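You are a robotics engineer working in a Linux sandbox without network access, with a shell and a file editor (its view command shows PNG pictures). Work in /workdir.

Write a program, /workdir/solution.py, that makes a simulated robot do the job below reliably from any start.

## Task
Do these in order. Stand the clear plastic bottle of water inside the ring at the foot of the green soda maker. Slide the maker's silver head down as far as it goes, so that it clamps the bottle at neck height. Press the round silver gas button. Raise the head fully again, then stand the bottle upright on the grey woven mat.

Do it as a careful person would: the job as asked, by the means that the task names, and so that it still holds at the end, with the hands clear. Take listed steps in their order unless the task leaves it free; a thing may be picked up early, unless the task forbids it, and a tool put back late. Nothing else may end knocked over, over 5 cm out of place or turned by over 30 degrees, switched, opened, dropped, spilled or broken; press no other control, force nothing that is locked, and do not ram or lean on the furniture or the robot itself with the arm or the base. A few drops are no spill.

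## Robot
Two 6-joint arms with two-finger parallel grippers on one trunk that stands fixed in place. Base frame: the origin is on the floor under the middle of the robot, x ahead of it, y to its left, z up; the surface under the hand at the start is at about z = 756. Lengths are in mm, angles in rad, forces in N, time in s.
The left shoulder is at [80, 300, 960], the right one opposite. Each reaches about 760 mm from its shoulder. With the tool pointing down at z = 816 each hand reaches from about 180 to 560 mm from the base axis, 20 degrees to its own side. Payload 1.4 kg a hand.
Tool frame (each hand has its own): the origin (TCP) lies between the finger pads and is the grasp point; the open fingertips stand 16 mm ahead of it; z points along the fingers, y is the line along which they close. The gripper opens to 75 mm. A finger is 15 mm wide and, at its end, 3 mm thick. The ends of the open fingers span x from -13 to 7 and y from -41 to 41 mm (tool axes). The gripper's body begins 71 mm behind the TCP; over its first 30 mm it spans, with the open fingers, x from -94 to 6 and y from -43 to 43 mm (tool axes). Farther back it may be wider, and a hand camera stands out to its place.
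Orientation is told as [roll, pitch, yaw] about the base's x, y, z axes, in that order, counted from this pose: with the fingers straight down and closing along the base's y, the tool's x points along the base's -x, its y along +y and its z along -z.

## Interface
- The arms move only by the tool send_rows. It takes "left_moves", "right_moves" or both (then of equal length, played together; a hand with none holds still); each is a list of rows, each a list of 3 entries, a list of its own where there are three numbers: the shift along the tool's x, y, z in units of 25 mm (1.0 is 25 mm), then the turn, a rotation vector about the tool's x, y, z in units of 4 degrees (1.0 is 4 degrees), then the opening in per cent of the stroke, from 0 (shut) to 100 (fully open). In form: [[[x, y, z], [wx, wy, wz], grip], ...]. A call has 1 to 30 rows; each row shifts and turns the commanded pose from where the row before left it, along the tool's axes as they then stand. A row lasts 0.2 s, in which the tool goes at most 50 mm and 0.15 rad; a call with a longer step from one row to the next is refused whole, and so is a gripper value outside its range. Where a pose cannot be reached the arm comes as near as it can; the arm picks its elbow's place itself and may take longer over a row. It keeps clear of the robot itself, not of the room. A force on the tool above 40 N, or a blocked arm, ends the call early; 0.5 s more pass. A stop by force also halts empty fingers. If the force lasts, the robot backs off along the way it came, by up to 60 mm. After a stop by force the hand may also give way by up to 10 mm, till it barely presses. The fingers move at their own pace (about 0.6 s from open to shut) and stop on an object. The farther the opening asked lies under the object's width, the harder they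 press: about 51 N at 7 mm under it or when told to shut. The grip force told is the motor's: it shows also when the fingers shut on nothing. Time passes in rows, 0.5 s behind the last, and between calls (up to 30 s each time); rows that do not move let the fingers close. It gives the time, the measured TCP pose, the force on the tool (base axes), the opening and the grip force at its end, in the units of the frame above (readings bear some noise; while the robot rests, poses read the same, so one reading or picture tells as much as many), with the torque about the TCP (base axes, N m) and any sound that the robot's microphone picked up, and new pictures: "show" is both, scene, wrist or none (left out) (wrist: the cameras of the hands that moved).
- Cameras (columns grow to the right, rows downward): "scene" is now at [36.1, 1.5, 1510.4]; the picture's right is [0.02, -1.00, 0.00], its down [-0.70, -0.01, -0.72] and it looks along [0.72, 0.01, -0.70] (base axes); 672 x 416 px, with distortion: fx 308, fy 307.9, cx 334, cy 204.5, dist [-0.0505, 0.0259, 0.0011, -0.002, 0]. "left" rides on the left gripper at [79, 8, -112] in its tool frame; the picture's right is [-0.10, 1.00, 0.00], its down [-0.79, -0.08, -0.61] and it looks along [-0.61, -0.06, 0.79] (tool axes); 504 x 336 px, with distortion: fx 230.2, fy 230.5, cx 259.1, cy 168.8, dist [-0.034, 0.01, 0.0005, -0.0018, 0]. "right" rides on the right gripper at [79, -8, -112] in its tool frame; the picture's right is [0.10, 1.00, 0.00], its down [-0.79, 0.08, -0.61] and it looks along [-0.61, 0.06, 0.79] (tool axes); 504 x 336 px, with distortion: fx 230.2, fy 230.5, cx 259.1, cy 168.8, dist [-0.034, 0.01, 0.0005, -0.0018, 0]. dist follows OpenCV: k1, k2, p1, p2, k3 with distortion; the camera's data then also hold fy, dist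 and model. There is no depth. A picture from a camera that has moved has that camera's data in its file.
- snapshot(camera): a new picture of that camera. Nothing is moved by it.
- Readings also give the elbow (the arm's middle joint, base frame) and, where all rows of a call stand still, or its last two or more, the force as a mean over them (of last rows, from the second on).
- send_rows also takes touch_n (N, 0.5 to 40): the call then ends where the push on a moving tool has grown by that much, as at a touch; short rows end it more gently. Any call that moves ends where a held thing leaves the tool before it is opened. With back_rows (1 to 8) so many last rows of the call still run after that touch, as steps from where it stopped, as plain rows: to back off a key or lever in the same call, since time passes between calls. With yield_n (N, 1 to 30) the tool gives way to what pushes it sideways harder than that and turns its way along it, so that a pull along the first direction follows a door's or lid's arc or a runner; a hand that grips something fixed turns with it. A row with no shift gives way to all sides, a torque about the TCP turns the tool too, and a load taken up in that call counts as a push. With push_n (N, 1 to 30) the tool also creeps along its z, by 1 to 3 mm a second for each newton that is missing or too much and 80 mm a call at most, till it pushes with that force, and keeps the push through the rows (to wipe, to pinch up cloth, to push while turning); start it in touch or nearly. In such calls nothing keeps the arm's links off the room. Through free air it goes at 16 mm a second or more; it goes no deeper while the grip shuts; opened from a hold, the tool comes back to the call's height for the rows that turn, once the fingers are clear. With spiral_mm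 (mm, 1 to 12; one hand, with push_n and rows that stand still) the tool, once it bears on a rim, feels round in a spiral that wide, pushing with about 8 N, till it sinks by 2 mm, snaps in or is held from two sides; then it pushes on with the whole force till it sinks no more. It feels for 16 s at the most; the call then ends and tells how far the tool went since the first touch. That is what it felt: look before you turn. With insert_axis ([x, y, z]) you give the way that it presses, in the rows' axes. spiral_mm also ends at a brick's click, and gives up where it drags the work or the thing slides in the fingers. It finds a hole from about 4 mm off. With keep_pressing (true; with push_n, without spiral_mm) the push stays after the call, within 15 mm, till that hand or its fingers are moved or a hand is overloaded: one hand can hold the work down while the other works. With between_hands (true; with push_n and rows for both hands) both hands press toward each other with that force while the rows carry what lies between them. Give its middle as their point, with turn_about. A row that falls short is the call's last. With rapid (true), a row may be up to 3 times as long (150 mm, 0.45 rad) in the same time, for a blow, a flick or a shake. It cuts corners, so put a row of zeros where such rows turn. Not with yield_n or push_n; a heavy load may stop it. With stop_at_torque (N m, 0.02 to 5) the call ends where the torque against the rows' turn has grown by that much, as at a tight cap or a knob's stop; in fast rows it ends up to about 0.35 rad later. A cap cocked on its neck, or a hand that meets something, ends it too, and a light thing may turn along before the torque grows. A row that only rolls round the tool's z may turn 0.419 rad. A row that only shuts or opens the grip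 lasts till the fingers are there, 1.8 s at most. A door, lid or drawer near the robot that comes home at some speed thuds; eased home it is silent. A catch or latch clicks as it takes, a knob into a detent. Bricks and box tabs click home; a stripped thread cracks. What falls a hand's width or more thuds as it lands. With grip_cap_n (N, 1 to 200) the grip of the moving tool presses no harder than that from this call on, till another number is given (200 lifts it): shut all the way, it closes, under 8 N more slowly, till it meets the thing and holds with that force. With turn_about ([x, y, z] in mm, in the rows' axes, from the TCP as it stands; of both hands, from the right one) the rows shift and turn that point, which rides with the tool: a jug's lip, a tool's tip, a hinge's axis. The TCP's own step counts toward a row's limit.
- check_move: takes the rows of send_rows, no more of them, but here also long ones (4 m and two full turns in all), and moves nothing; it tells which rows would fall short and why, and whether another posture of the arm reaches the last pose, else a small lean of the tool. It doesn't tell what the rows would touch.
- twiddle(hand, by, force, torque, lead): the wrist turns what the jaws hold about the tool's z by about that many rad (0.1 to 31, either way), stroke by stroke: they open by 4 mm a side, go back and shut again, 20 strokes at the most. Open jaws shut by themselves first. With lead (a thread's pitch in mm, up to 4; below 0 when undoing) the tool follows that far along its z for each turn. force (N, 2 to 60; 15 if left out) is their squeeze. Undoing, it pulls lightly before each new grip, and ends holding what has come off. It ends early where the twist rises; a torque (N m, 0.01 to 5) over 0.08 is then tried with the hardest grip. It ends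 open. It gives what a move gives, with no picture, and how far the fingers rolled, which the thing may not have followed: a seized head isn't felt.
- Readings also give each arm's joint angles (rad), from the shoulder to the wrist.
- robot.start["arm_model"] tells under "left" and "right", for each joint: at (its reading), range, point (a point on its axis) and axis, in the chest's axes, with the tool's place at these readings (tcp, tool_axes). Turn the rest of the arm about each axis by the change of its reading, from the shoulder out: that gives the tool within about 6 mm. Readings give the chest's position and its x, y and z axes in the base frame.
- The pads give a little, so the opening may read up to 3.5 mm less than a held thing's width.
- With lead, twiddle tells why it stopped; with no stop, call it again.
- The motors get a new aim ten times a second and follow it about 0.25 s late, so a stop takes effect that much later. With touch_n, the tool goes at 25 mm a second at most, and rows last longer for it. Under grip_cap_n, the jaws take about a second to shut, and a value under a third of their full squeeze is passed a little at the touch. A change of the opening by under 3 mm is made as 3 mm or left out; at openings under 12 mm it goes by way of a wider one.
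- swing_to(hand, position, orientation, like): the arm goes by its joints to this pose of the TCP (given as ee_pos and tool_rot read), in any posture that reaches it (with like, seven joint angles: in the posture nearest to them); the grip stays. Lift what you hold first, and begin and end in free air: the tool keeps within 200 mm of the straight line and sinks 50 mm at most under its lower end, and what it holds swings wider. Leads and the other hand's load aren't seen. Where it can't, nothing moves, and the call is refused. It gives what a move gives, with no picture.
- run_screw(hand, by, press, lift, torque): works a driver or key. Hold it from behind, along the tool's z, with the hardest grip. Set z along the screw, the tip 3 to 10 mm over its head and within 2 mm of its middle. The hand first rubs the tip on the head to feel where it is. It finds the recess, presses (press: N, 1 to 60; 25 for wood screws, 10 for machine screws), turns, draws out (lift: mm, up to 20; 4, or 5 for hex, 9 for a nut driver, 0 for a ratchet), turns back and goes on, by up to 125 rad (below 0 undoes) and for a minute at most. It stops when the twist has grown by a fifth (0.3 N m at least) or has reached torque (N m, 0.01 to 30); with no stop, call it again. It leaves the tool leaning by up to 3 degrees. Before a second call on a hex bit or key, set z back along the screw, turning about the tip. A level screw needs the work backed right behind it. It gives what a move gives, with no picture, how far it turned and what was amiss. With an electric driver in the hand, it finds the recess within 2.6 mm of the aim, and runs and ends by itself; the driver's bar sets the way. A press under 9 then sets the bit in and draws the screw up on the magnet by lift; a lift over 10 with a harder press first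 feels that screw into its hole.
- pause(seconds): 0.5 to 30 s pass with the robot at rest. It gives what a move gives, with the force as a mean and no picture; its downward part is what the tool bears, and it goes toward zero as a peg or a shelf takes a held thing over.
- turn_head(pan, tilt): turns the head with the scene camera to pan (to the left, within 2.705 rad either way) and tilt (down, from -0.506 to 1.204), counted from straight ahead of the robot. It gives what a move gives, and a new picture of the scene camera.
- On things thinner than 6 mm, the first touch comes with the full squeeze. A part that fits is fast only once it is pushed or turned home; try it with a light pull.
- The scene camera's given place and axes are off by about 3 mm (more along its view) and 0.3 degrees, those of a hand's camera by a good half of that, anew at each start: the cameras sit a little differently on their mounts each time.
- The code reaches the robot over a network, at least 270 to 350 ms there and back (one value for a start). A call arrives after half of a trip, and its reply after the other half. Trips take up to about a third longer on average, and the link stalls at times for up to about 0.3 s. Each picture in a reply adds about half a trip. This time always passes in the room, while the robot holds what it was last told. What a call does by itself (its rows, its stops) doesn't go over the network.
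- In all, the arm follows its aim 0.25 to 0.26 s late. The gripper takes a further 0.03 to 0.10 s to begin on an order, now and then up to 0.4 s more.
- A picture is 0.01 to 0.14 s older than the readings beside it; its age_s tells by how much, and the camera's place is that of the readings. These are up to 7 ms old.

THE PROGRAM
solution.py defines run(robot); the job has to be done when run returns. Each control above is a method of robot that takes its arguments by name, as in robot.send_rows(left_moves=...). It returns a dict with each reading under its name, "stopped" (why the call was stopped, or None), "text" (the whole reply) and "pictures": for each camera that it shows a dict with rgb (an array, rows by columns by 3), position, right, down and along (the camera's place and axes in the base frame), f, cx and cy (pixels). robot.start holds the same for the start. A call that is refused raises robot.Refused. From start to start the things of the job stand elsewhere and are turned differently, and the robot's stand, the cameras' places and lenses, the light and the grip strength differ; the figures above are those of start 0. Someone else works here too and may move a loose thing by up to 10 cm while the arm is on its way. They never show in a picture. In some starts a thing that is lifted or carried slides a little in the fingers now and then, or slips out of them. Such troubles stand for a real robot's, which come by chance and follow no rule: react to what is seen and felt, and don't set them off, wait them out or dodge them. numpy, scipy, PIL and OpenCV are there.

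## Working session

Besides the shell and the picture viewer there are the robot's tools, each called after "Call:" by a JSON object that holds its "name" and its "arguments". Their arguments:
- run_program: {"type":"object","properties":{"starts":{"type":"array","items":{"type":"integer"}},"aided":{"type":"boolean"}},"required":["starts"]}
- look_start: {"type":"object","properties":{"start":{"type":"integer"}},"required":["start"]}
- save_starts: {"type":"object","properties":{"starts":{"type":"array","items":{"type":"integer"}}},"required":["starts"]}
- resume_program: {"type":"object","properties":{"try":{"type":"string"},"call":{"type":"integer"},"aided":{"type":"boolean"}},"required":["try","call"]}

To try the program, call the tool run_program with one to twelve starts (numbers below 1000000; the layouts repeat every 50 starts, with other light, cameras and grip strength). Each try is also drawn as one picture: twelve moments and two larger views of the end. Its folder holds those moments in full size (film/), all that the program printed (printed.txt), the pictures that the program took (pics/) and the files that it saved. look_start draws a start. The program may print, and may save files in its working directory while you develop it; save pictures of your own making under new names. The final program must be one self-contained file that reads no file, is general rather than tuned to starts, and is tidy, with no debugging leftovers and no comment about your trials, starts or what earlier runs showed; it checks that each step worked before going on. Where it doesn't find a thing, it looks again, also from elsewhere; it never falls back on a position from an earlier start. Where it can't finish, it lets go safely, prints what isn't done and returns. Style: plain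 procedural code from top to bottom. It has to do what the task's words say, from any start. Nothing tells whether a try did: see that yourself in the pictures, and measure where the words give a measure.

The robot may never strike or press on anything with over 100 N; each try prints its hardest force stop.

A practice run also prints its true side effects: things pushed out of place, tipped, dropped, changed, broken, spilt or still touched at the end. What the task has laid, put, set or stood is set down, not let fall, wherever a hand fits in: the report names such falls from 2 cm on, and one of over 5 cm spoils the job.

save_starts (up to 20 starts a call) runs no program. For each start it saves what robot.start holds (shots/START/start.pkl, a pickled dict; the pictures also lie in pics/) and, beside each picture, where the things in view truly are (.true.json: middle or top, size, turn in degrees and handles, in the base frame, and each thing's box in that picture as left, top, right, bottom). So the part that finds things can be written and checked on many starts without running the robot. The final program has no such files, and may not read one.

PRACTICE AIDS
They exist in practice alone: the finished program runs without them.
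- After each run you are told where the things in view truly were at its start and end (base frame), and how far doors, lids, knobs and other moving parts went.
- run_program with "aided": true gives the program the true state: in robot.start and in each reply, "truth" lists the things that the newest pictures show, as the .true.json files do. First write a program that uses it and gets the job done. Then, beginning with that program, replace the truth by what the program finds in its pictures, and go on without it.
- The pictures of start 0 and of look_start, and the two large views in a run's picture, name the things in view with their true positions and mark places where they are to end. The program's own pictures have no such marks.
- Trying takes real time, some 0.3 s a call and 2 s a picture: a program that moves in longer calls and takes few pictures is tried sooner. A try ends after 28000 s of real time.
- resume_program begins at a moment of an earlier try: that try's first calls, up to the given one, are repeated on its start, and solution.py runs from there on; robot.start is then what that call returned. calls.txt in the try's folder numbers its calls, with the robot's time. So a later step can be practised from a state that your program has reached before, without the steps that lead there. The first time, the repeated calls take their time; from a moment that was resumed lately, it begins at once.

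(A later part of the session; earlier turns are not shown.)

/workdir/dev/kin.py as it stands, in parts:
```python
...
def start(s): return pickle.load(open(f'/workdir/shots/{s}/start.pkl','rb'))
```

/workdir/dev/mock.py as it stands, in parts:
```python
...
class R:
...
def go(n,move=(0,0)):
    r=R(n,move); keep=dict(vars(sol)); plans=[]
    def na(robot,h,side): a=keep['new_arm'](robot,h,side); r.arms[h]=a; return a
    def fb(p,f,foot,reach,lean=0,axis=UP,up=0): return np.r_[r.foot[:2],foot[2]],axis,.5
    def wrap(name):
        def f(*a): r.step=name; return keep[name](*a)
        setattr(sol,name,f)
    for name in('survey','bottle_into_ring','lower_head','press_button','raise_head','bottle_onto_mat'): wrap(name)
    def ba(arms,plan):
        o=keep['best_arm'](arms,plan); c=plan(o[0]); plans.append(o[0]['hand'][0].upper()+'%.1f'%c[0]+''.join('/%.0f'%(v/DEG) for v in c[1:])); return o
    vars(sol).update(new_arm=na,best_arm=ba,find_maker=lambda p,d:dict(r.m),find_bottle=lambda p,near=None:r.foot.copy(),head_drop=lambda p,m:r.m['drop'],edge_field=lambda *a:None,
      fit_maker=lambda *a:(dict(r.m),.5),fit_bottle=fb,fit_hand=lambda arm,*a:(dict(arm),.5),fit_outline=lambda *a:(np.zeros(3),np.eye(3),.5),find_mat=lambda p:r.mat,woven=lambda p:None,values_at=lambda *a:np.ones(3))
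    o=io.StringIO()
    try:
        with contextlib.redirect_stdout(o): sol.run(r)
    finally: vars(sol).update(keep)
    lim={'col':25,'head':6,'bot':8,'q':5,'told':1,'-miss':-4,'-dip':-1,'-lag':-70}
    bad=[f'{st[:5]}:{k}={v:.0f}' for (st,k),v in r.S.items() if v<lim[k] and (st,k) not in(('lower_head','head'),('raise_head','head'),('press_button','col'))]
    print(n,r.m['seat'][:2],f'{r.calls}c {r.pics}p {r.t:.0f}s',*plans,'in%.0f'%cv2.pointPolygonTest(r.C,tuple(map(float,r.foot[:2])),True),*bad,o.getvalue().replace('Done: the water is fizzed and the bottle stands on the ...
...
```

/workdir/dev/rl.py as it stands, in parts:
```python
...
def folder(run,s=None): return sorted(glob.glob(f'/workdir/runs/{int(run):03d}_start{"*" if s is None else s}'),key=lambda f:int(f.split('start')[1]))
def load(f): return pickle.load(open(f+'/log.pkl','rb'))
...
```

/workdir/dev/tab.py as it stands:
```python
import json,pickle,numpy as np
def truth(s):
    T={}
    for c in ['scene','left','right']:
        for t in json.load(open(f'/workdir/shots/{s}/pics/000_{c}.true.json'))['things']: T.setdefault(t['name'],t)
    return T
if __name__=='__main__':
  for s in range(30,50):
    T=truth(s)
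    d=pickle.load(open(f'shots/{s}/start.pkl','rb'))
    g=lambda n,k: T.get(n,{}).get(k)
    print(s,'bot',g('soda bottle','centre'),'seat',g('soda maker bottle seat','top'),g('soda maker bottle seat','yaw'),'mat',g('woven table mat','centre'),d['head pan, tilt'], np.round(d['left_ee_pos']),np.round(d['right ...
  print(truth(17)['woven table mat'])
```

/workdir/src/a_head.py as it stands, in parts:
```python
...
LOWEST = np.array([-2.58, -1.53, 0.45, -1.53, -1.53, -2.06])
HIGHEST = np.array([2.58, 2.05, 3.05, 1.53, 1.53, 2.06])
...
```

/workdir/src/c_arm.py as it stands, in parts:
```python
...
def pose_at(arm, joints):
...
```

```bash
cd /workdir/dev; sed -i "s/lim={'col':25/lim={'col':17/" mock.py; (python mock.py $(seq 0 24) > /tmp/m1.txt &  python mock.py $(seq 25 49) > /tmp/m2.txt; wait); cat /tmp/m1.txt /tmp/m2.txt | cut -c1-230
```

```text
0 [512. -70.] 119c 40p 224s R1.2 R0.0/45/12 R0.0/45/12 R0.0/45/-3 L1.8 in153 
1 [ 512. -120.] 119c 40p 223s R1.0 R0.0/45/12 R0.0/45/12 R0.0/45/-3 L2.9 in162 
2 [512. -70.] 119c 40p 223s R1.8 R0.0/45/12 R0.0/45/12 R0.0/45/-3 L1.8 in153 
3 [562. -20.] 119c 40p 224s R1.4 R0.0/45/12 R1.6/35/6 R0.0/45/-3 L1.3 in160 
4 [ 512. -120.] 119c 40p 222s R1.0 R0.0/45/12 R0.0/45/12 R0.0/45/-3 L2.9 in162 
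5 [512. -70.] 119c 40p 223s R1.8 R0.0/45/12 R0.0/45/12 R0.0/45/-3 L1.8 in153 
6 [512. -70.] 119c 40p 224s R1.4 R0.0/45/12 R0.0/45/12 R0.0/45/-3 L1.8 in153 surve:bot=1 
7 [512. -70.] 119c 40p 224s R1.2 R0.0/45/12 R0.0/45/12 R0.0/45/-3 L1.8 in153 
8 [512. -20.] 119c 40p 225s R2.2 R0.0/45/12 R0.0/45/12 R0.0/45/-3 L1.6 in162 bottl:q=4 
9 [562. -70.] 119c 40p 224s R1.6 R0.0/45/12 R0.8/35/10 R0.0/45/-3 L2.3 in155 
10 [512. -20.] 119c 40p 223s R1.6 R0.0/45/12 R0.0/45/12 R0.0/45/-3 L1.5 in162 bottl:q=4 
11 [ 562. -120.] 119c 40p 224s R0.8 R0.0/45/12 R0.4/35/12 R0.0/45/-3 L3.4 in160 
12 [562. -70.] 119c 40p 222s R1.2 R0.0/45/12 R0.8/35/10 R0.0/45/-3 L2.3 in155 
13 [512. -70.] 119c 40p 224s R1.9 R0.0/45/12 R0.0/45/12 R0.0/45/-3 L1.8 in153 surve:bot=0 
14 [512. -20.] 119c 40p 223s R2.2 R0.0/45/12 R0.0/45/12 R0.0/45/-3 L1.6 in162 bottl:q=4 
15 [562. -70.] 119c 40p 222s R1.4 R0.0/45/12 R0.8/35/10 R0.0/45/-3 L2.3 in155 
16 [562. -70.] 119c 40p 223s R1.4 R0.0/45/12 R0.8/35/10 R0.0/45/-3 L2.3 in155 
17 [412. 313.] 136c 42p 273s L3.0 L0.0/0/12 L0.0/0/12 L1.2/-20/-1 L6.6 in113 bottl:q=-149 bottl:told=0 bottl:-dip=-2 bottl:-lag=-75 lower:q=-2 lower:told=0 raise:col=8 bottl:head=3 bottl:q=-121 bottl:told=0 
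18 [562. -70.] 119c 40p 224s R1.4 R0.0/45/12 R0.8/35/10 R0.0/45/-3 L2.3 in155 
19 [ 512. -120.] 119c 40p 225s R1.4 R0.0/45/12 R0.0/45/12 R0.0/45/-3 L2.9 in162 
20 [512. -70.] 119c 40p 224s R1.2 R0.0/45/12 R0.0/45/12 R0.0/45/-3 L1.8 in153 
21 [512. -70.] 119c 40p 224s R2.5 R0.0/45/12 R0.0/45/12 R0.0/45/-3 L1.8 in153 surve:bot=0 
22 [512. -70.] 119c 40p 225s R1.6 R0.0/45/12 R0.0/45/12 R0.0/45/-3 L1.8 in153 
23 [562. -70.] 119c 40p 224s R1.4 R0.0/45/12 R0.8/35/10 R0.0/45/-3 L2.3 in155 
24 [512. -70.] 119c 40p 223s R1.2 R0.0/45/12 R0.0/45/12 R0.0/45/-3 L1.8 in153 
25 [512. -70.] 119c 40p 224s R1.2 R0.0/45/12 R0.0/45/12 R0.0/45/-3 L1.8 in153 
26 [512. -70.] 119c 40p 222s R1.8 R0.0/45/12 R0.0/45/12 R0.0/45/-3 L1.8 in153 
27 [562. -70.] 119c 40p 222s R1.0 R0.0/45/12 R0.8/35/10 R0.0/45/-3 L2.3 in155 
28 [512. -20.] 119c 40p 224s R1.6 R0.0/45/12 R0.0/45/12 R0.0/45/-3 L1.6 in162 bottl:q=4 
29 [ 562. -120.] 119c 40p 224s R1.4 R0.0/45/12 R0.4/35/12 R0.0/45/-3 L3.4 in160 
30 [562. -70.] 119c 40p 222s R1.0 R0.0/45/12 R0.8/35/10 R0.0/45/-3 L2.3 in155 
31 [ 512. -120.] 119c 40p 223s R1.0 R0.0/45/12 R0.0/45/12 R0.0/45/-3 L2.9 in162 surve:bot=8 
32 [512. -70.] 114c 39p 218s L2.4 L0.0/-45/12 L1.2/-45/6 L0.0/-45/-3 L1.8 in153 
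33 [512. -20.] 119c 40p 223s R2.0 R0.0/45/12 R0.0/45/12 R0.0/45/-3 L1.6 in162 bottl:q=4 
34 [562. -70.] 119c 40p 224s R1.6 R0.0/45/12 R0.8/35/10 R0.0/45/-3 L2.3 in155 
35 [512. -70.] 119c 40p 224s R1.4 R0.0/45/12 R0.0/45/12 R0.0/45/-3 L1.8 in153 surve:bot=0 
36 [ 512. -120.] 119c 40p 225s R1.8 R0.0/45/12 R0.0/45/12 R0.0/45/-3 L2.9 in162 
37 [512. -20.] 119c 40p 223s R1.2 R0.0/45/12 R0.0/45/12 R0.0/45/-3 L1.6 in162 bottl:q=4 
38 [562. -70.] 119c 40p 224s R1.8 R0.0/45/12 R0.8/35/10 R0.0/45/-3 L2.3 in155 
39 [ 562. -120.] 119c 40p 224s R1.2 R0.0/45/12 R0.4/35/12 R0.0/45/-3 L3.4 in160 
40 [562. -20.] 119c 40p 223s R1.8 R0.0/45/12 R1.6/35/6 R0.0/45/-3 L1.3 in160 
41 [ 512. -120.] 119c 40p 224s R1.2 R0.0/45/12 R0.0/45/12 R0.0/45/-3 L2.9 in162 
42 [512. -20.] 114c 39p 220s L2.5 L0.0/-45/12 L0.2/-40/12 L0.0/-45/-3 L1.6 in162 bottl:q=4 
43 [512. -70.] 119c 40p 225s R2.2 R0.0/45/12 R0.0/45/12 R0.0/45/-3 L1.8 in153 surve:bot=0 
44 [512. -70.] 119c 40p 224s R1.2 R0.0/45/12 R0.0/45/12 R0.0/45/-3 L1.8 in153 
45 [ 512. -120.] 119c 40p 225s R2.6 R0.0/45/12 R0.0/45/12 R0.0/45/-3 L2.9 in162 surve:bot=2 
46 [512. -70.] 119c 40p 224s R1.2 R0.0/45/12 R0.0/45/12 R0.0/45/-3 L1.8 in153 
47 [562. -70.] 119c 40p 223s R1.4 R0.0/45/12 R0.8/35/10 R0.0/45/-3 L2.3 in155 
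48 [512. -70.] 119c 40p 226s R1.8 R0.0/45/12 R0.0/45/12 R0.0/45/-3 L1.8 in153 surve:bot=0 
49 [ 512. -120.] 119c 40p 223s R1.0 R0.0/45/12 R0.0/45/12 R0.0/45/-3 L2.9 in162 
```

```bash
cd /workdir/dev; python - <<'E'
import pickle
from tab import truth
for s in (0,6,13,17,21,31,35,43,45,48,8,42):
    d=pickle.load(open(f'../shots/{s}/start.pkl','rb')); print(s,truth(s)['soda bottle']['centre'],d['right_ee_pos'],d['right_tool_rot'],d['left_ee_pos'])
import numpy as np
P=np.array([[*pickle.load(open(f'../shots/{s}/start.pkl','rb'))[h+'_ee_pos']] for s in range(50) for h in ('left','right')]); print(np.unique((P/10).round()*10,axis=0))
E
cat > y4.py <<'E'
import mock,sol,sys
from mock import *
old=R.check
def check(s,a,q):
    old(s,a,q)
    m=np.minimum(q-LOWEST,HIGHEST-q).min()
    if m<0.05: print(s.step,a['hand'],(q*100).round(),pose_at(a,q)[0],sys._getframe(2).f_back.f_back.f_code.co_name,sys._getframe(2).f_back.f_back.f_back.f_code.co_name,file=sys.stderr)
R.check=check
go(int(sys.argv[1]))
E
python y4.py 17 2>&1 | awk 'NR%2==1' | head -50; python y4.py 10 2>&1 | head
```

```text
0 [468.0, -289.0, 869.0] [306.7, -302.3, 884.5] [-0.005, -0.005, 0.0] [397.6, 297.5, 885.4]
6 [418.0, -278.0, 869.0] [496.8, -300.9, 887.3] [0.007, -0.005, 0.003] [398.4, 302.3, 888.2]
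13 [402.0, -261.0, 869.0] [497.2, -303.0, 875.0] [-0.005, -0.002, 0.0] [397.8, 302.7, 884.4]
17 [448.0, 69.0, 869.0] [398.6, -298.2, 884.4] [0.004, -0.005, 0.008] [484.9, 196.5, 885.6]
21 [386.0, -286.0, 869.0] [499.2, -303.5, 878.0] [-0.007, -0.014, 0.002] [397.9, 303.9, 884.6]
31 [425.0, -247.0, 869.0] [497.8, -300.5, 876.8] [0.005, -0.007, 0.004] [396.7, 299.3, 884.6]
35 [407.0, -280.0, 869.0] [496.5, -300.9, 886.7] [-0.005, -0.003, -0.007] [400.0, 300.3, 887.7]
43 [409.0, -324.0, 869.0] [498.3, -303.0, 887.8] [-0.006, -0.009, 0.0] [397.3, 300.7, 888.8]
45 [382.0, -351.0, 869.0] [497.7, -303.7, 873.9] [-0.007, -0.004, 0.0] [397.1, 297.7, 884.7]
48 [412.0, -343.0, 869.0] [498.8, -299.4, 890.3] [-0.005, -0.008, 0.007] [397.1, 299.4, 895.4]
8 [384.0, -243.0, 869.0] [497.1, -300.7, 877.3] [0.002, -0.005, 0.001] [398.8, 303.7, 884.5]
42 [369.0, -261.0, 869.0] [498.2, -300.5, 875.1] [0.005, -0.005, 0.002] [396.5, 298.0, 884.4]
[[ 280. -580.  890.]
 [ 290. -570.  890.]
 [ 300. -560.  890.]
 [ 300. -300.  880.]
 [ 310. -560.  890.]
 [ 310. -550.  890.]
 [ 310. -300.  880.]
 [ 310. -300.  890.]
 [ 390. -300.  880.]
 [ 390.  300.  890.]
 [ 400. -300.  880.]
 [ 400. -300.  890.]
 [ 400.  300.  880.]
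 [ 400.  300.  890.]
 [ 400.  300.  900.]
 [ 480.  200.  890.]
 [ 500. -300.  870.]
 [ 500. -300.  880.]
 [ 500. -300.  890.]]
bottle_into_ring left [ -55.  -33.  301. -115.   40.    1.] [372. 187. 982.] carry bottle_into_ring
bottle_into_ring left [ -52.  -56.  309. -100.   35.    1.] [349. 199. 981.] carry bottle_into_ring
bottle_into_ring left [-43. -91. 315. -71.  23.   1.] [329. 218. 981.] carry bottle_into_ring
bottle_into_ring left [ -29. -130.  317.  -33.    6.    0.] [311. 236. 981.] carry bottle_into_ring
bottle_into_ring left [   9. -171.  314.   11.  -34.   -1.] [289. 263. 981.] carry bottle_into_ring
bottle_into_ring left [  71. -164.  316.   -1. -100.   -5.] [276. 300. 981.] carry bottle_into_ring
bottle_into_ring left [  98. -112.  319.  -62. -128.  -12.] [276. 331. 982.] carry bottle_into_ring
bottle_into_ring left [ 104.  -66.  317. -112. -138.  -18.] [281. 352. 981.] carry bottle_into_ring
bottle_into_ring left [ 114.  -15.  317. -197. -147.  -52.] [275. 363. 987.] move hover_before_ring
bottle_into_ring left [ 119.   31.  305. -300. -148. -120.] [269. 365. 998.] move hover_before_ring
bottle_into_ring left [ 114.  -15.  317. -197. -147.  -52.] [275. 363. 987.] move hover_before_ring
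bottle_into_ring left [ 119.   31.  305. -300. -148. -120.] [269. 365. 998.] move hover_before_ring
bottle_into_ring left [ 122.   35.  295.  302. -147. -154.] [ 266.  366. 1003.] move hover_over
bottle_into_ring left [ 122.   35.  295.  302. -147. -154.] [ 266.  366. 1003.] settle hover_over
bottle_into_ring left [ 122.   35.  295.  302. -147. -154.] [ 266.  366. 1003.] settle hover_over
bottle_into_ring left [ 122.   35.  295.  302. -147. -154.] [ 266.  366. 1003.] settle hover_over
bottle_into_ring left [ 122.   35.  295.  302. -147. -154.] [ 266.  366. 1003.] move hover_over
bottle_into_ring left [ 122.   35.  295.  302. -147. -154.] [ 266.  366. 1003.] settle hover_over
bottle_into_ring left [ 122.   35.  295.  302. -147. -154.] [ 266.  366. 1003.] settle hover_over
bottle_into_ring left [ 122.   35.  295.  302. -147. -154.] [ 266.  366. 1003.] settle hover_over
bottle_into_ring left [ 122.   35.  295.  302. -147. -154.] [ 266.  366. 1003.] move hover_over
bottle_into_ring left [ 122.   35.  295.  302. -147. -154.] [ 266.  366. 1003.] settle hover_over
bottle_into_ring left [ 122.   35.  295.  302. -147. -154.] [ 266.  366. 1003.] settle hover_over
bottle_into_ring left [ 122.   35.  295.  302. -147. -154.] [ 266.  366. 1003.] settle hover_over
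bottle_into_ring left [ 122.   35.  295.  302. -147. -154.] [ 266.  366. 1003.] move hover_over
bottle_into_ring left [ 122.   35.  295.  302. -147. -154.] [ 266.  366. 1003.] settle hover_over
bottle_into_ring left [ 122.   35.  295.  302. -147. -154.] [ 266.  366. 1003.] settle hover_over
bottle_into_ring left [ 122.   35.  295.  302. -147. -154.] [ 266.  366. 1003.] settle hover_over
bottle_into_ring left [ 116.   17.  310. -269. -146.  -98.] [ 273.  364. 1003.] move hover_before_ring
bottle_into_ring left [ 104.  -32.  315. -174. -137.  -48.] [ 288.  358. 1003.] move hover_before_ring
bottle_into_ring left [  93.  -47.  312. -140. -126.  -30.] [ 303.  353. 1003.] move hover_before_ring
bottle_into_ring left [  82.  -49.  310. -127. -116.  -22.] [ 318.  347. 1003.] move hover_before_ring
bottle_into_ring left [  72.  -46.  307. -123. -106.  -17.] [ 333.  342. 1003.] move hover_before_ring
bottle_into_ring left [ 116.   17.  310. -269. -146.  -98.] [ 273.  364. 1003.] move hover_before_ring
bottle_into_ring left [ 104.  -32.  315. -174. -137.  -48.] [ 288.  358. 1003.] move hover_before_ring
bottle_into_ring left [  93.  -47.  312. -140. -126.  -30.] [ 303.  353. 1003.] move hover_before_ring
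bottle_into_ring left [  82.  -49.  310. -127. -116.  -22.] [ 318.  347. 1003.] move hover_before_ring
bottle_into_ring left [  72.  -46.  307. -123. -106.  -17.] [ 333.  342. 1003.] move hover_before_ring
bottle_into_ring left [  68.  -44.  306. -123. -102.  -16.] [ 341.  339. 1003.] move hover_over
bottle_into_ring left [  63.  -41.  304. -123.  -97.  -14.] [ 349.  336. 1003.] move hover_over
bottle_into_ring left [  55.  -35.  301. -124.  -89.  -12.] [ 365.  330. 1003.] move hover_over
bottle_into_ring left [  56.  -24.  304. -139.  -90.  -12.] [363. 331. 989.] move back_off
bottle_into_ring left [  68.  -31.  309. -140. -102.  -16.] [340. 339. 989.] move back_off
bottle_into_ring left [  83.  -34.  313. -147. -117.  -23.] [317. 348. 989.] move back_off
bottle_into_ring left [ 100.  -20.  317. -180. -133.  -40.] [294. 356. 989.] move back_off
bottle_onto_mat left [  95.  -42.  301. -125. -138.  -23.] [ 308.  362. 1004.] move hover_before_ring
bottle_onto_mat left [ 105.  -23.  304. -174. -148.  -50.] [ 292.  369. 1004.] move hover_before_ring
bottle_onto_mat left [ 116.   32.  267.  274. -152. -213.] [ 276.  376. 1004.] move hover_before_ring
bottle_onto_mat left [ 127.   22.  250.  230. -143. -283.] [ 261.  384. 1004.] move hover_before_ring
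bottle_onto_mat left [ 100.  -37.  303. -140. -143.  -31.] [ 300.  365. 1004.] move hover_before_ring
bottle_onto_mat left [  55.   21.  271. -149. -105.  -12.] [431. 353. 970.] move back_off
10 [512. -20.] 119c 40p 223s R1.6 R0.0/45/12 R0.0/45/12 R0.0/45/-3 L1.5 in162 bottl:q=4 
```

Call:
{"name": "run_program", "arguments": {"starts": [0,3], "aided": true}}

```text
start 0: the program ran to its end; ended at 268 s after 156 calls; force stops 0; side effects: none; picture: runs/014_start0/film.png
truly, at the start (base frame, mm): soda bottle middle [468.0, -289.0, 869.0], turned 89.0 degrees; soda maker bottle seat top [512.0, -70.0, 777.0], turned -90.0 degrees; soda maker head middle [525.0, -70.0, 1084.0], slid to 0.8 (shut 0.0, open 58.0); soda maker gas button middle [630.0, -70.0, 1151.0], slid to -0.0 (shut 0.0, open 3.0); woven table mat middle [505.0, 260.0, 758.0], its own corners [[665.0, 502.0, 758.0], [334.0, 488.0, 760.0], [351.0, 27.0, 758.0], [682.0, 41.0, 759.0]], 100% lying open; soda maker middle [565.0, -70.0, 952.0], turned -90.0 degrees
truly, at the end (base frame, mm): soda bottle middle [475.0, 266.0, 870.0], turned 147.0 degrees; soda maker bottle seat top [511.0, -69.0, 777.0], turned -90.0 degrees; soda maker head middle [524.0, -69.0, 1084.0], slid to 0.5 (shut 0.0, open 58.0); soda maker gas button middle [629.0, -69.0, 1151.0], slid to -0.0 (shut 0.0, open 3.0); woven table mat middle [505.0, 260.0, 758.0], its own corners [[665.0, 502.0, 758.0], [334.0, 488.0, 760.0], [351.0, 27.0, 758.0], [682.0, 41.0, 759.0]], 100% lying open
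truly, parts that move: soda maker head slides from 0 (shut) to 58 (open) mm: 0.8 at the start, 0 to 58 on the way, 0.5 at the end; soda maker gas button slides from 0 (shut) to 3 (open) mm: -0 at the start, -0 to 2.9 on the way, -0 at the end
Done: the water is fizzed and the bottle stands on the mat.

start 3: the program ran to its end; ended at 369 s after 198 calls; force stops 0; side effects: none; picture: runs/014_start3/film.png
truly, at the start (base frame, mm): soda bottle middle [501.0, -236.0, 869.0], turned -40.0 degrees; soda maker bottle seat top [562.0, -20.0, 777.0], turned -90.0 degrees; soda maker head middle [575.0, -20.0, 1084.0], slid to 0.8 (shut 0.0, open 58.0); soda maker gas button middle [680.0, -20.0, 1151.0], slid to -0.0 (shut 0.0, open 3.0); woven table mat middle [555.0, 310.0, 758.0], its own corners [[715.0, 552.0, 758.0], [384.0, 538.0, 760.0], [401.0, 77.0, 758.0], [732.0, 91.0, 759.0]], 100% lying open; soda maker middle [615.0, -20.0, 952.0], turned -90.0 degrees
truly, at the end (base frame, mm): soda bottle middle [539.0, 310.0, 870.0], turned 36.0 degrees; soda maker bottle seat top [560.0, -20.0, 777.0], turned -90.0 degrees; soda maker head middle [573.0, -20.0, 1084.0], slid to 0.1 (shut 0.0, open 58.0); soda maker gas button middle [678.0, -20.0, 1151.0], slid to -0.0 (shut 0.0, open 3.0); woven table mat middle [555.0, 310.0, 758.0], its own corners [[715.0, 552.0, 758.0], [384.0, 538.0, 760.0], [401.0, 77.0, 758.0], [732.0, 91.0, 759.0]], 100% lying open
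truly, parts that move: soda maker head slides from 0 (shut) to 58 (open) mm: 0.8 at the start, 0 to 58 on the way, 0.1 at the end; soda maker gas button slides from 0 (shut) to 3 (open) mm: -0 at the start, -0 to 3 on the way, -0 at the end
Trouble, trying to raise the head: stopped in row 10 (right hand): the arm was blocked (hand on something outside); the commanded pose is now the measured one
Trouble, trying to raise the head: stopped in row 12 (right hand): the arm was blocked (hand on something outside); the commanded pose is now the measured one
Done: the water is fizzed and the bottle stands on the mat.
```

```bash
cd /workdir/dev; cat > wall.py <<'E'
from rl import *
for f in folder(sys.argv[1]):
    C=[e for e in load(f) if e[0]=='call' and 'wall' in e[4]]; W=np.array([e[4]['wall'] for e in C]); by={}
    for e in C:
        k=e[2]+(str(e[3].get('camera','')))
        by.setdefault(k,[]).append(e[4]['wall'][1]-e[4]['wall'][0])
    print(f[-12:],'begin %.0f'%(W[0,0]%100000),'len %.0f'%(W[-1,1]-W[0,0]),'cpu %.0f'%(W[-1,2]-W[0,2]),'between %.0f'%(W[1:,0]-W[:-1,1]).sum(),{k:(len(v),round(sum(v))) for k,v in by.items()})
E
python wall.py 14; python rl.py 14 0 | cut -c1-250
```

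```text
s/014_start0 begin 46812 len 732 cpu 21 between 20 {'send_rows': (96, 584), 'swing_to': (6, 20), 'turn_head': (6, 27), 'snapshotscene': (31, 57), 'snapshotright': (10, 14), 'snapshotleft': (7, 10)}
s/014_start3 begin 46814 len 1093 cpu 25 between 24 {'send_rows': (128, 931), 'swing_to': (8, 28), 'turn_head': (6, 25), 'snapshotscene': (33, 59), 'snapshotright': (16, 18), 'snapshotleft': (7, 9)}
0 0s step name=find the soda maker and the bottle
9 18s step name=stand the bottle in the ring
10 18s maker maker=[518.8 -70.9]/0.8/0 score=0.54 drop=0.07 |TRUE [512.0, -70.0, 777.0] 0.0 0.8
10 18s bottle foot=[ 476.  -291.1  756.5] score=0.53 |TRUE b-s [ -44. -219.] tilt 0 z 757.0
10 18s plan R [ 329. -575. 1302.] cost=1.20 rest=[]
13 25s sight R [ 436. -163. 1122.] sh [ 7.  1. -3.] tn [ 0.2  1.6 -0.4] score=0.41 bscore=0
14 25s bottle foot=[ 475.9 -291.1  756.5] score=0.53 |TRUE b-s [ -44. -219.] tilt 0 z 757.0
17 31s bottle foot=[ 476.1 -291.2  756.5] score=0.54 |TRUE b-s [ -44. -219.] tilt 0 z 757.0
19 34s sight R [ 422. -341.  965.] sh [11. -1. -4.] tn [1.5 1.2 0.6] score=0.32 bscore=0.26
20 34s bottle foot=[ 476.1 -291.2  756.5] score=0.53 |TRUE b-s [ -44. -219.] tilt 0 z 757.0
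22 38s sight R [ 457. -308.  965.] sh [10. -1. -6.] tn [1.1 0.8 0.3] score=0.29 bscore=0.21
26 44s taken R [ 474. -292.  967.] |TRUE b-s [ -44. -220.] tilt 0 z 757.0
29 47s hold R [ 475. -293.  982.] slid=[-0.6 -3.3 -1.5] turned=[ 0.9 -1.4  0. ] score=0.30 |TRUE b-s [ -43. -221.] tilt 1 z 771.0
30 47s maker maker=[518.9 -70.9]/0.8/0 score=0.54 drop=0.13 |TRUE [512.0, -70.0, 777.0] 0.0 0.8
33 53s sight R [ 426. -201. 1011.] sh [ 7.  1. -3.] tn [0.3 0.9 0.4] score=0.31 bscore=0
34 53s hold R [ 426. -201. 1011.] slid=[ 0.  -2.4 -0.1] turned=[ 0.9 -0.7  0. ] score=0.29 |TRUE b-s [ -85. -122.] tilt 5 z 794.0
37 58s ring R [ 431. -203. 1008.] maker=[518.9 -70.9]/0.8/0 score=0.54 seen=[ 446.6 -184.1  794.7] axis=ax[-3. -5.] held=([ 442.3 -186.5  794.7] ax[-2.7 -3.9]) bscore=0.53 |TRUE b-s [ -79. -123.] tilt 6 z 791.0
39 61s sight R [ 472. -142. 1005.] sh [10. -2. -4.] tn [-0.6  1.1  1. ] score=0.24 bscore=0
40 61s hold R [ 469. -139. 1006.] slid=[-2.8 -3.4  0.7] turned=[ 1.2 -0.7  0. ] score=0.22 |TRUE b-s [-41. -62.] tilt 5 z 787.0
42 64s ring R [ 470. -139. 1006.] maker=[518.9 -70.9]/0.8/0 score=0.48 seen=[ 482.4 -123.9  792.1] axis=ax[-3.1 -4.2] held=([ 484.  -121.2  792.1] ax[-2.4 -3.5]) bscore=0.57 |TRUE b-s [-41. -62.] tilt 5 z 787.0
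47 71s ring R [ 506.  -85. 1008.] maker=[518.9 -71.1]/0.8/0 score=0.49 seen=[517.1 -70.8 794.9] axis=ax[-3.2 -3.6] held=([519.6 -69.4 794.9] ax[-2.6 -3.8]) bscore=0.57 |TRUE b-s [-4. -9.] tilt 5 z 787.0
50 76s ring R [507. -85. 993.] maker=[518.8 -71. ]/0.8/0 score=0.49 seen=[523.7 -71.1 776.5] axis=ax[-3.5 -3.2] held=([519.8 -69.  783.8] ax[-3.1 -4.2]) bscore=0.51 |TRUE b-s [-2. -8.] tilt 5 z 775.0
54 82s ring R [ 505.  -85. 1008.] maker=[519.  -71.1]/0.8/0 score=0.49 seen=[514.  -74.  794.4] axis=ax[-2.9 -2.7] held=([515.9 -71.4 794.4] ax[-2.6 -3.6]) bscore=0.56 |TRUE b-s [ -6. -10.] tilt 4 z 787.0
56 84s ring R [ 506.  -82. 1008.] maker=[518.9 -71.1]/0.9/0 score=0.49 seen=[514.  -71.5 794.5] axis=ax[-2.6 -2.6] held=([514.1 -70.9 794.5] ax[-2.4 -3.6]) bscore=0.54 |TRUE b-s [-5. -7.] tilt 3 z 788.0
58 86s ring R [ 506.  -82. 1007.] maker=[518.9 -71.1]/0.8/0 score=0.49 seen=[514.6 -71.4 793.9] axis=ax[-2.6 -2.7] held=([513.5 -71.5 793.9] ax[-2.3 -3.6]) bscore=0.54 |TRUE b-s [-5. -7.] tilt 3 z 788.0
61 91s ring R [505. -79. 992.] maker=[518.8 -71.1]/0.8/0 score=0.49 seen=[519.6 -70.6 776.5] axis=ax[-2.5 -2.4] held=([515.8 -65.7 783.1] ax[-2.9 -4.3]) bscore=0.46 |TRUE b-s [-5. -5.] tilt 3 z 776.0
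66 100s maker maker=[518.9 -71. ]/0.8/0 score=0.54 drop=-0.15 |TRUE [512.0, -70.0, 777.0] 0.0 0.7
66 100s seated R [ 442. -169.  989.] foot=[518.4 -70.5 776.5] axis=ax[ 0.  -0.1] score=0.50 maker=[518.9 -71. ]/0.8/0 |TRUE b-s [-1. -1.] tilt 0 z 777.0
66 100s step name=slide the head down
67 100s maker maker=[518.9 -71. ]/0.8/0 score=0.54 drop=-0.23 |TRUE [512.0, -70.0, 777.0] 0.0 0.7
67 100s plan R [ 442. -169.  989.] cost=0.00 rest=[np.float64(46.0), np.float64(12.0)]
71 107s sight R [ 429. -164. 1120.] sh [ 8.  1. -4.] tn [-0.   1.6 -0.2] score=0.43 bscore=0
76 119s push R [ 531.  -70. 1119.] force=11 gone=-3.16 clicked=False
77 122s push R [ 531.  -71. 1119.] force=15 gone=-3.06 clicked=False
78 126s push R [ 525.  -72. 1080.] force=19 gone=36.34 clicked=True
82 132s maker maker=[518.9 -71.1]/0.8/57 score=0.52 drop=56.87 |TRUE [512.0, -70.0, 777.0] 0.0 58.0
82 132s step name=press the gas button
83 132s maker maker=[519.  -71.1]/0.8/57 score=0.52 drop=56.90 |TRUE [512.0, -70.0, 777.0] 0.0 58.0
83 132s plan R [ 453. -149. 1146.] cost=0.00 rest=[np.float64(46.0), np.float64(12.0)]
87 139s sight R [ 561. -143. 1182.] sh [ 4.  4. -4.] tn [-0.8  2.3 -1.5] score=0.44 bscore=0
91 148s push R [ 626.  -81. 1164.] force=8 gone=-0.27 clicked=True
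94 155s step name=raise the head
95 155s maker maker=[519.  -71.1]/0.9/57 score=0.53 drop=57.02 |TRUE [512.0, -70.0, 777.0] 0.0 58.0
95 155s plan R [ 489. -224. 1188.] cost=0.00 rest=[np.float64(46.0), np.float64(-3.0)]
100 165s sight R [ 487. -179. 1028.] sh [13. -0. -1.] tn [ 0.2  1.2 -0.5] score=0.44 bscore=0
102 168s sight R [ 508. -144. 1026.] sh [13. -2. -2.] tn [ 0.1  1.3 -0.4] score=0.43 bscore=0
105 176s push R [ 554.  -99. 1047.] force=15 gone=4.63 clicked=False
106 180s push R [ 554.  -98. 1047.] force=19 gone=4.83 clicked=False
107 184s push R [ 554.  -97. 1048.] force=23 gone=5.93 clicked=False
108 189s push R [ 553.  -98. 1078.] force=27 gone=35.63 clicked=True
111 193s maker maker=[518.3 -69.6]/0.6/0 score=0.53 drop=-0.17 |TRUE [511.0, -69.0, 777.0] 0.0 0.5
111 193s step name=stand the bottle on the mat
113 197s maker maker=[517.6 -67.4]/0.1/0 score=0.54 drop=-0.17 |TRUE [511.0, -69.0, 777.0] 0.0 0.5
113 197s bottle foot=[516.4 -67.6 776.5] score=0.52 |TRUE b-s [-1.  0.] tilt 0 z 777.0
113 197s plan L [ 328.  577. 1302.] cost=1.81 rest=[]
118 210s sight L [ 424.   30. 1123.] sh [ 0.  5. -5.] tn [ 2.1 -2.1 -1.7] score=0.49 bscore=0
119 210s bottle foot=[516.5 -67.6 776.5] score=0.52 |TRUE b-s [-1.  0.] tilt 0 z 777.0
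122 215s bottle foot=[516.4 -67.6 776.5] score=0.52 |TRUE b-s [-1.  0.] tilt 0 z 777.0
124 219s sight L [501.  44. 992.] sh [ 5.  6. -1.] tn [ 2.  -2.  -1.1] score=0.47 bscore=0
125 219s bottle foot=[516.4 -67.7 776.5] score=0.51 |TRUE b-s [-1.  0.] tilt 0 z 777.0
127 222s sight L [518. -44. 988.] sh [11.  6. -3.] tn [ 1.7 -3.1 -3.3] score=0.31 bscore=0.34
130 227s taken L [518. -64. 987.] |TRUE b-s [-2.  0.] tilt 0 z 777.0
134 231s hold L [ 514.  -55. 1004.] slid=[-2.9  0.6  0.8] turned=[ 0.4 -0.6  0. ] score=0.40 |TRUE b-s [-8.  4.] tilt 2 z 790.0
140 240s hold L [491.  74. 987.] slid=[-2.9  0.6 -2.9] turned=[1.3 0.  0. ] score=0.34 |TRUE b-s [-33. 138.] tilt 1 z 776.0
140 240s spot L [491.  74. 987.] spot=[504.  268.  759.5] azimuth=-34.14
143 246s hold L [501. 270. 991.] slid=[-1.9 -0.9  1.9] turned=[-1.9 -0.6  0. ] score=0.35 |TRUE b-s [-25. 334.] tilt 3 z 779.0
146 251s down L [500. 271. 966.]
156 267s mat L [ 339.  581. 1300.] upright=0.32 woven=1.00 fit=([479.9 269.3 759.5] ax[0. 0.] 0.19) |TRUE b-s [-36. 335.] tilt 0 z 758.0
```

```bash
cd /workdir/dev; python rl.py 14 3 | cut -c1-250
```

```text
0 0s step name=find the soda maker and the bottle
9 17s step name=stand the bottle in the ring
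10 17s maker maker=[568.1 -19. ]/0.1/0 score=0.50 drop=0.07 |TRUE [562.0, -20.0, 777.0] 0.0 0.8
10 17s bottle foot=[ 506.7 -238.9  756.5] score=0.58 |TRUE b-s [ -61. -216.] tilt 0 z 757.0
10 17s plan R [ 329. -576. 1301.] cost=1.40 rest=[]
13 24s sight R [ 485. -111. 1117.] sh [ 10.   1. -10.] tn [-0.1  3.5 -1. ] score=0.51 bscore=0
14 24s bottle foot=[ 506.6 -238.5  756.5] score=0.54 |TRUE b-s [ -61. -216.] tilt 0 z 757.0
17 30s bottle foot=[ 506.7 -238.8  756.5] score=0.59 |TRUE b-s [ -61. -216.] tilt 0 z 757.0
19 33s sight R [ 452. -299.  964.] sh [  7.  -7. -12.] tn [ 2.2  2.8 -0.3] score=0.34 bscore=0.34
20 33s bottle foot=[ 506.6 -238.9  756.5] score=0.59 |TRUE b-s [ -61. -216.] tilt 0 z 757.0
22 37s sight R [ 492. -254.  971.] sh [ 10.  -4. -12.] tn [ 1.5  2.7 -0.4] score=0.30 bscore=0.28
25 42s taken R [ 505. -240.  969.] |TRUE b-s [ -60. -216.] tilt 0 z 757.0
28 44s hold R [ 505. -241.  986.] slid=[-0.1 -0.6  1.3] turned=[0.3 1.3 0. ] score=0.33 |TRUE b-s [ -62. -217.] tilt 1 z 771.0
29 44s maker maker=[567.8 -19.2]/0.2/0 score=0.50 drop=0.22 |TRUE [562.0, -20.0, 777.0] 0.0 0.8
32 51s sight R [ 518. -165. 1015.] sh [14. -1. -7.] tn [1.  3.6 0.5] score=0.35 bscore=0
33 51s hold R [ 518. -165. 1015.] slid=[0.9 0.3 2.5] turned=[-0.2  0.4  0. ] score=0.33 |TRUE b-s [ -49. -136.] tilt 4 z 796.0
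35 54s ring R [ 514. -169. 1009.] maker=[567.9 -19. ]/0.0/0 score=0.50 seen=[ 517.  -150.4  793.7] axis=ax[-1.9 -4.6] held=([ 519.5 -150.7  793.7] ax[-1.2 -4.1]) bscore=0.63 |TRUE b-s [ -52. -139.] tilt 5 z 790.0
37 58s sight R [ 541.  -95. 1013.] sh [12. -1. -5.] tn [-0.8  4.3 -0.4] score=0.28 bscore=0
38 58s hold R [ 541.  -95. 1013.] slid=[ 2.7 -0.9  2.7] turned=[3.2 0.2 0. ] score=0.26 |TRUE b-s [-23. -69.] tilt 4 z 790.0
40 60s ring R [ 543.  -95. 1008.] maker=[567.7 -18.4]/-0.1/0 score=0.44 seen=[544.3 -72.2 792.5] axis=ax[-1.4 -5.6] held=([544.8 -77.2 792.5] ax[-0.8 -3.9]) bscore=0.59 |TRUE b-s [-21. -64.] tilt 6 z 784.0
42 63s ring R [ 563.  -42. 1009.] maker=[568.  -19.3]/0.2/0 score=0.44 seen=[564.9 -23.1 793.2] axis=ax[-2.5 -4.5] held=([565.4 -19.1 793.2] ax[-1.3 -4. ]) bscore=0.59 |TRUE b-s [  0. -13.] tilt 5 z 784.0
45 66s ring R [ 565.  -38. 1009.] maker=[567.8 -19.4]/0.3/0 score=0.44 seen=[567.8 -19.1 793. ] axis=ax[-2.3 -4.8] held=([567.9 -19.  793. ] ax[-1.4 -4. ]) bscore=0.60 |TRUE b-s [  3. -10.] tilt 5 z 783.0
48 71s ring R [564. -38. 999.] maker=[567.8 -19.4]/0.3/0 score=0.44 seen=[578.  -17.8 776.5] axis=ax[-2.6 -4.9] held=([569.6 -17.  788. ] ax[-2.1 -4.6]) bscore=0.56 |TRUE b-s [ 4. -9.] tilt 6 z 776.0
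51 76s ring R [ 558.  -38. 1008.] maker=[567.7 -19.1]/0.1/0 score=0.44 seen=[558.8 -19.6 792.3] axis=ax[-2.  -4.6] held=([559.8 -18.9 792.3] ax[-1.2 -4.2]) bscore=0.58 |TRUE b-s [ -5. -10.] tilt 5 z 781.0
53 78s ring R [ 559.  -38. 1010.] maker=[567.6 -19.1]/0.1/0 score=0.44 seen=[562.4 -18.9 795. ] axis=ax[-2.4 -4.8] held=([561.9 -18.7 795. ] ax[-1.7 -4.3]) bscore=0.60 |TRUE b-s [-3. -9.] tilt 5 z 784.0
56 82s ring R [556. -37. 999.] maker=[567.8 -19.4]/0.3/0 score=0.44 seen=[569.3 -19.5 776.5] axis=ax[-2.4 -4.4] held=([561.  -16.  787.8] ax[-2.1 -4.8]) bscore=0.55 |TRUE b-s [-4. -9.] tilt 5 z 776.0
61 90s maker maker=[567.8 -19. ]/0.1/0 score=0.50 drop=0.05 |TRUE [562.0, -20.0, 777.0] 0.0 0.7
61 90s seated R [ 518. -140.  995.] foot=[570.  -16.2 776.5] axis=ax[ 0.8 -0.4] score=0.50 maker=[567.8 -19. ]/0.1/0 |TRUE b-s [4. 2.] tilt 0 z 777.0
61 90s step name=slide the head down
62 90s maker maker=[567.9 -18.9]/0.1/0 score=0.50 drop=0.15 |TRUE [562.0, -20.0, 777.0] 0.0 0.7
62 90s plan R [ 518. -140.  995.] cost=0.00 rest=[np.float64(45.0), np.float64(12.0)]
67 103s push R [ 580.  -17. 1124.] force=11 gone=-7.91 clicked=False
68 106s push R [ 577.  -20. 1124.] force=15 gone=-8.41 clicked=False
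69 110s push R [ 580.  -17. 1124.] force=19 gone=-8.01 clicked=False
70 114s push R [ 576.  -21. 1078.] force=23 gone=38.29 clicked=True
74 120s maker maker=[568.1 -19.4]/0.4/57 score=0.52 drop=57.06 |TRUE [562.0, -20.0, 777.0] 0.0 58.0
74 120s step name=press the gas button
75 120s maker maker=[567.9 -19.4]/0.4/57 score=0.52 drop=56.80 |TRUE [562.0, -20.0, 777.0] 0.0 58.0
75 120s plan R [ 500.  -97. 1142.] cost=0.60 rest=[np.float64(40.0), np.float64(10.0)]
79 126s sight R [ 596.  -91. 1177.] sh [  4.  -4. -14.] tn [-0.2  2.5  0.7] score=0.42 bscore=0
81 128s sight R [ 610.  -91. 1188.] sh [  8.  -7. -11.] tn [-1.3  3.6  1.8] score=0.40 bscore=0
85 138s push R [ 678.  -27. 1163.] force=8 gone=0.35 clicked=True
88 145s step name=raise the head
89 145s maker maker=[568.  -19.4]/0.4/57 score=0.52 drop=56.63 |TRUE [562.0, -20.0, 777.0] 0.0 58.0
89 145s plan R [ 518. -160. 1184.] cost=0.00 rest=[np.float64(45.0), np.float64(-3.0)]
94 155s sight R [ 534. -117. 1032.] sh [18. -0. -7.] tn [ 0.4  3.2 -0.9] score=0.51 bscore=0
96 157s sight R [ 556.  -93. 1029.] sh [19. -1. -7.] tn [ 0.4  3.2 -1.2] score=0.44 bscore=0
100 167s push R [ 600.  -46. 1047.] force=15 gone=4.39 clicked=False
101 171s push R [ 601.  -46. 1046.] force=19 gone=3.79 clicked=False
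102 175s push R [ 601.  -46. 1048.] force=23 gone=5.19 clicked=False
103 179s push R [ 601.  -46. 1048.] force=27 gone=5.29 clicked=False
104 182s trouble text=stopped in row 10 (right hand): the arm was blocked (hand on something outside); the comma
108 191s step name=raise the head
109 191s maker maker=[566.9 -19.4]/0.5/44 score=0.51 drop=43.76 |TRUE [561.0, -20.0, 777.0] 0.0 44.5
109 191s plan R [ 348. -575. 1298.] cost=0.00 rest=[np.float64(45.0), np.float64(-3.0)]
112 197s sight R [ 467. -106. 1120.] sh [  9.   4. -10.] tn [-0.5  3.2 -1.6] score=0.47 bscore=0
116 206s sight R [ 529. -125. 1045.] sh [16.  4. -6.] tn [ 0.6  3.1 -1.3] score=0.50 bscore=0
118 208s sight R [ 556.  -97. 1043.] sh [18. -0. -7.] tn [ 0.4  3.1 -1.3] score=0.45 bscore=0
122 218s push R [ 600.  -46. 1060.] force=15 gone=4.80 clicked=False
123 221s push R [ 600.  -47. 1061.] force=19 gone=5.10 clicked=False
124 225s push R [ 600.  -47. 1061.] force=23 gone=5.20 clicked=False
125 230s push R [ 600.  -47. 1066.] force=27 gone=10.50 clicked=False
126 233s trouble text=stopped in row 12 (right hand): the arm was blocked (hand on something outside); the comma
130 242s step name=raise the head
131 242s maker maker=[566.8 -19.4]/0.5/30 score=0.51 drop=30.14 |TRUE [560.0, -20.0, 777.0] 0.0 30.7
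131 242s plan R [ 347. -575. 1296.] cost=0.00 rest=[np.float64(45.0), np.float64(-3.0)]
134 248s sight R [ 467. -117. 1124.] sh [ 10.  -2. -10.] tn [-0.2  3.3 -0.7] score=0.48 bscore=0
138 256s sight R [ 529. -121. 1056.] sh [17.  3. -7.] tn [ 0.5  2.9 -0.9] score=0.49 bscore=0
140 259s sight R [ 557.  -96. 1055.] sh [19. -1. -7.] tn [ 0.4  3.1 -1. ] score=0.46 bscore=0
144 269s push R [ 601.  -46. 1073.] force=15 gone=4.33 clicked=False
145 272s push R [ 601.  -46. 1074.] force=19 gone=5.03 clicked=False
146 276s push R [ 601.  -47. 1074.] force=23 gone=5.03 clicked=False
147 281s push R [ 600.  -46. 1083.] force=27 gone=13.93 clicked=False
148 285s push R [ 599.  -46. 1092.] force=27 gone=22.73 clicked=False
149 290s push R [ 601.  -47. 1104.] force=27 gone=34.43 clicked=True
152 294s maker maker=[566.1 -18.9]/0.0/0 score=0.50 drop=-0.69 |TRUE [560.0, -20.0, 777.0] 0.0 0.0
152 294s step name=stand the bottle on the mat
154 298s maker maker=[565.3 -19.3]/0.1/0 score=0.48 drop=-0.39 |TRUE [560.0, -20.0, 777.0] 0.0 0.0
154 298s bottle foot=[567.4 -16.9 776.5] score=0.50 |TRUE b-s [3. 3.] tilt 0 z 777.0
154 298s plan L [ 327.  576. 1303.] cost=1.43 rest=[]
159 310s sight L [ 473.   72. 1129.] sh [-0. -2.  4.] tn [-1.9 -1.9  1.3] score=0.45 bscore=0
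160 310s bottle foot=[567.3 -16.7 776.5] score=0.50 |TRUE b-s [3. 3.] tilt 0 z 777.0
163 316s bottle foot=[567.3 -16.8 776.5] score=0.49 |TRUE b-s [3. 3.] tilt 0 z 777.0
165 319s sight L [540. 101. 983.] sh [2. 5. 3.] tn [ 0.2 -0.6 -1.1] score=0.41 bscore=0
166 319s bottle foot=[567.3 -16.8 776.5] score=0.49 |TRUE b-s [3. 3.] tilt 0 z 777.0
168 322s sight L [559.   4. 986.] sh [-0. -0.  4.] tn [-0.3 -1.  -0. ] score=0.29 bscore=0.32
172 328s taken L [567. -14. 985.] |TRUE b-s [4. 3.] tilt 0 z 777.0
176 332s hold L [ 563.   -4. 1005.] slid=[ 0.2 -0.1  2.4] turned=[-0.1 -0.3  0. ] score=0.39 |TRUE b-s [-2.  5.] tilt 2 z 793.0
181 340s hold L [527. 120. 983.] slid=[ 0.3 -0.8  2.5] turned=[ 0.6 -0.1  0. ] score=0.37 |TRUE b-s [-37. 136.] tilt 1 z 774.0
181 340s spot L [527. 120. 983.] spot=[548.  312.  759.5] azimuth=-28.61
184 346s hold L [545. 315. 981.] slid=[ 0.9 -1.6  3.2] turned=[0.9 0.3 0. ] score=0.34 |TRUE b-s [-19. 332.] tilt 1 z 774.0
188 352s down L [543. 314. 963.]
198 369s mat L [ 327.  575. 1308.] upright=0.39 woven=1.00 fit=([543.3 314.4 759.5] ax[0. 0.] 0.26) |TRUE b-s [-21. 330.] tilt 0 z 758.0
```

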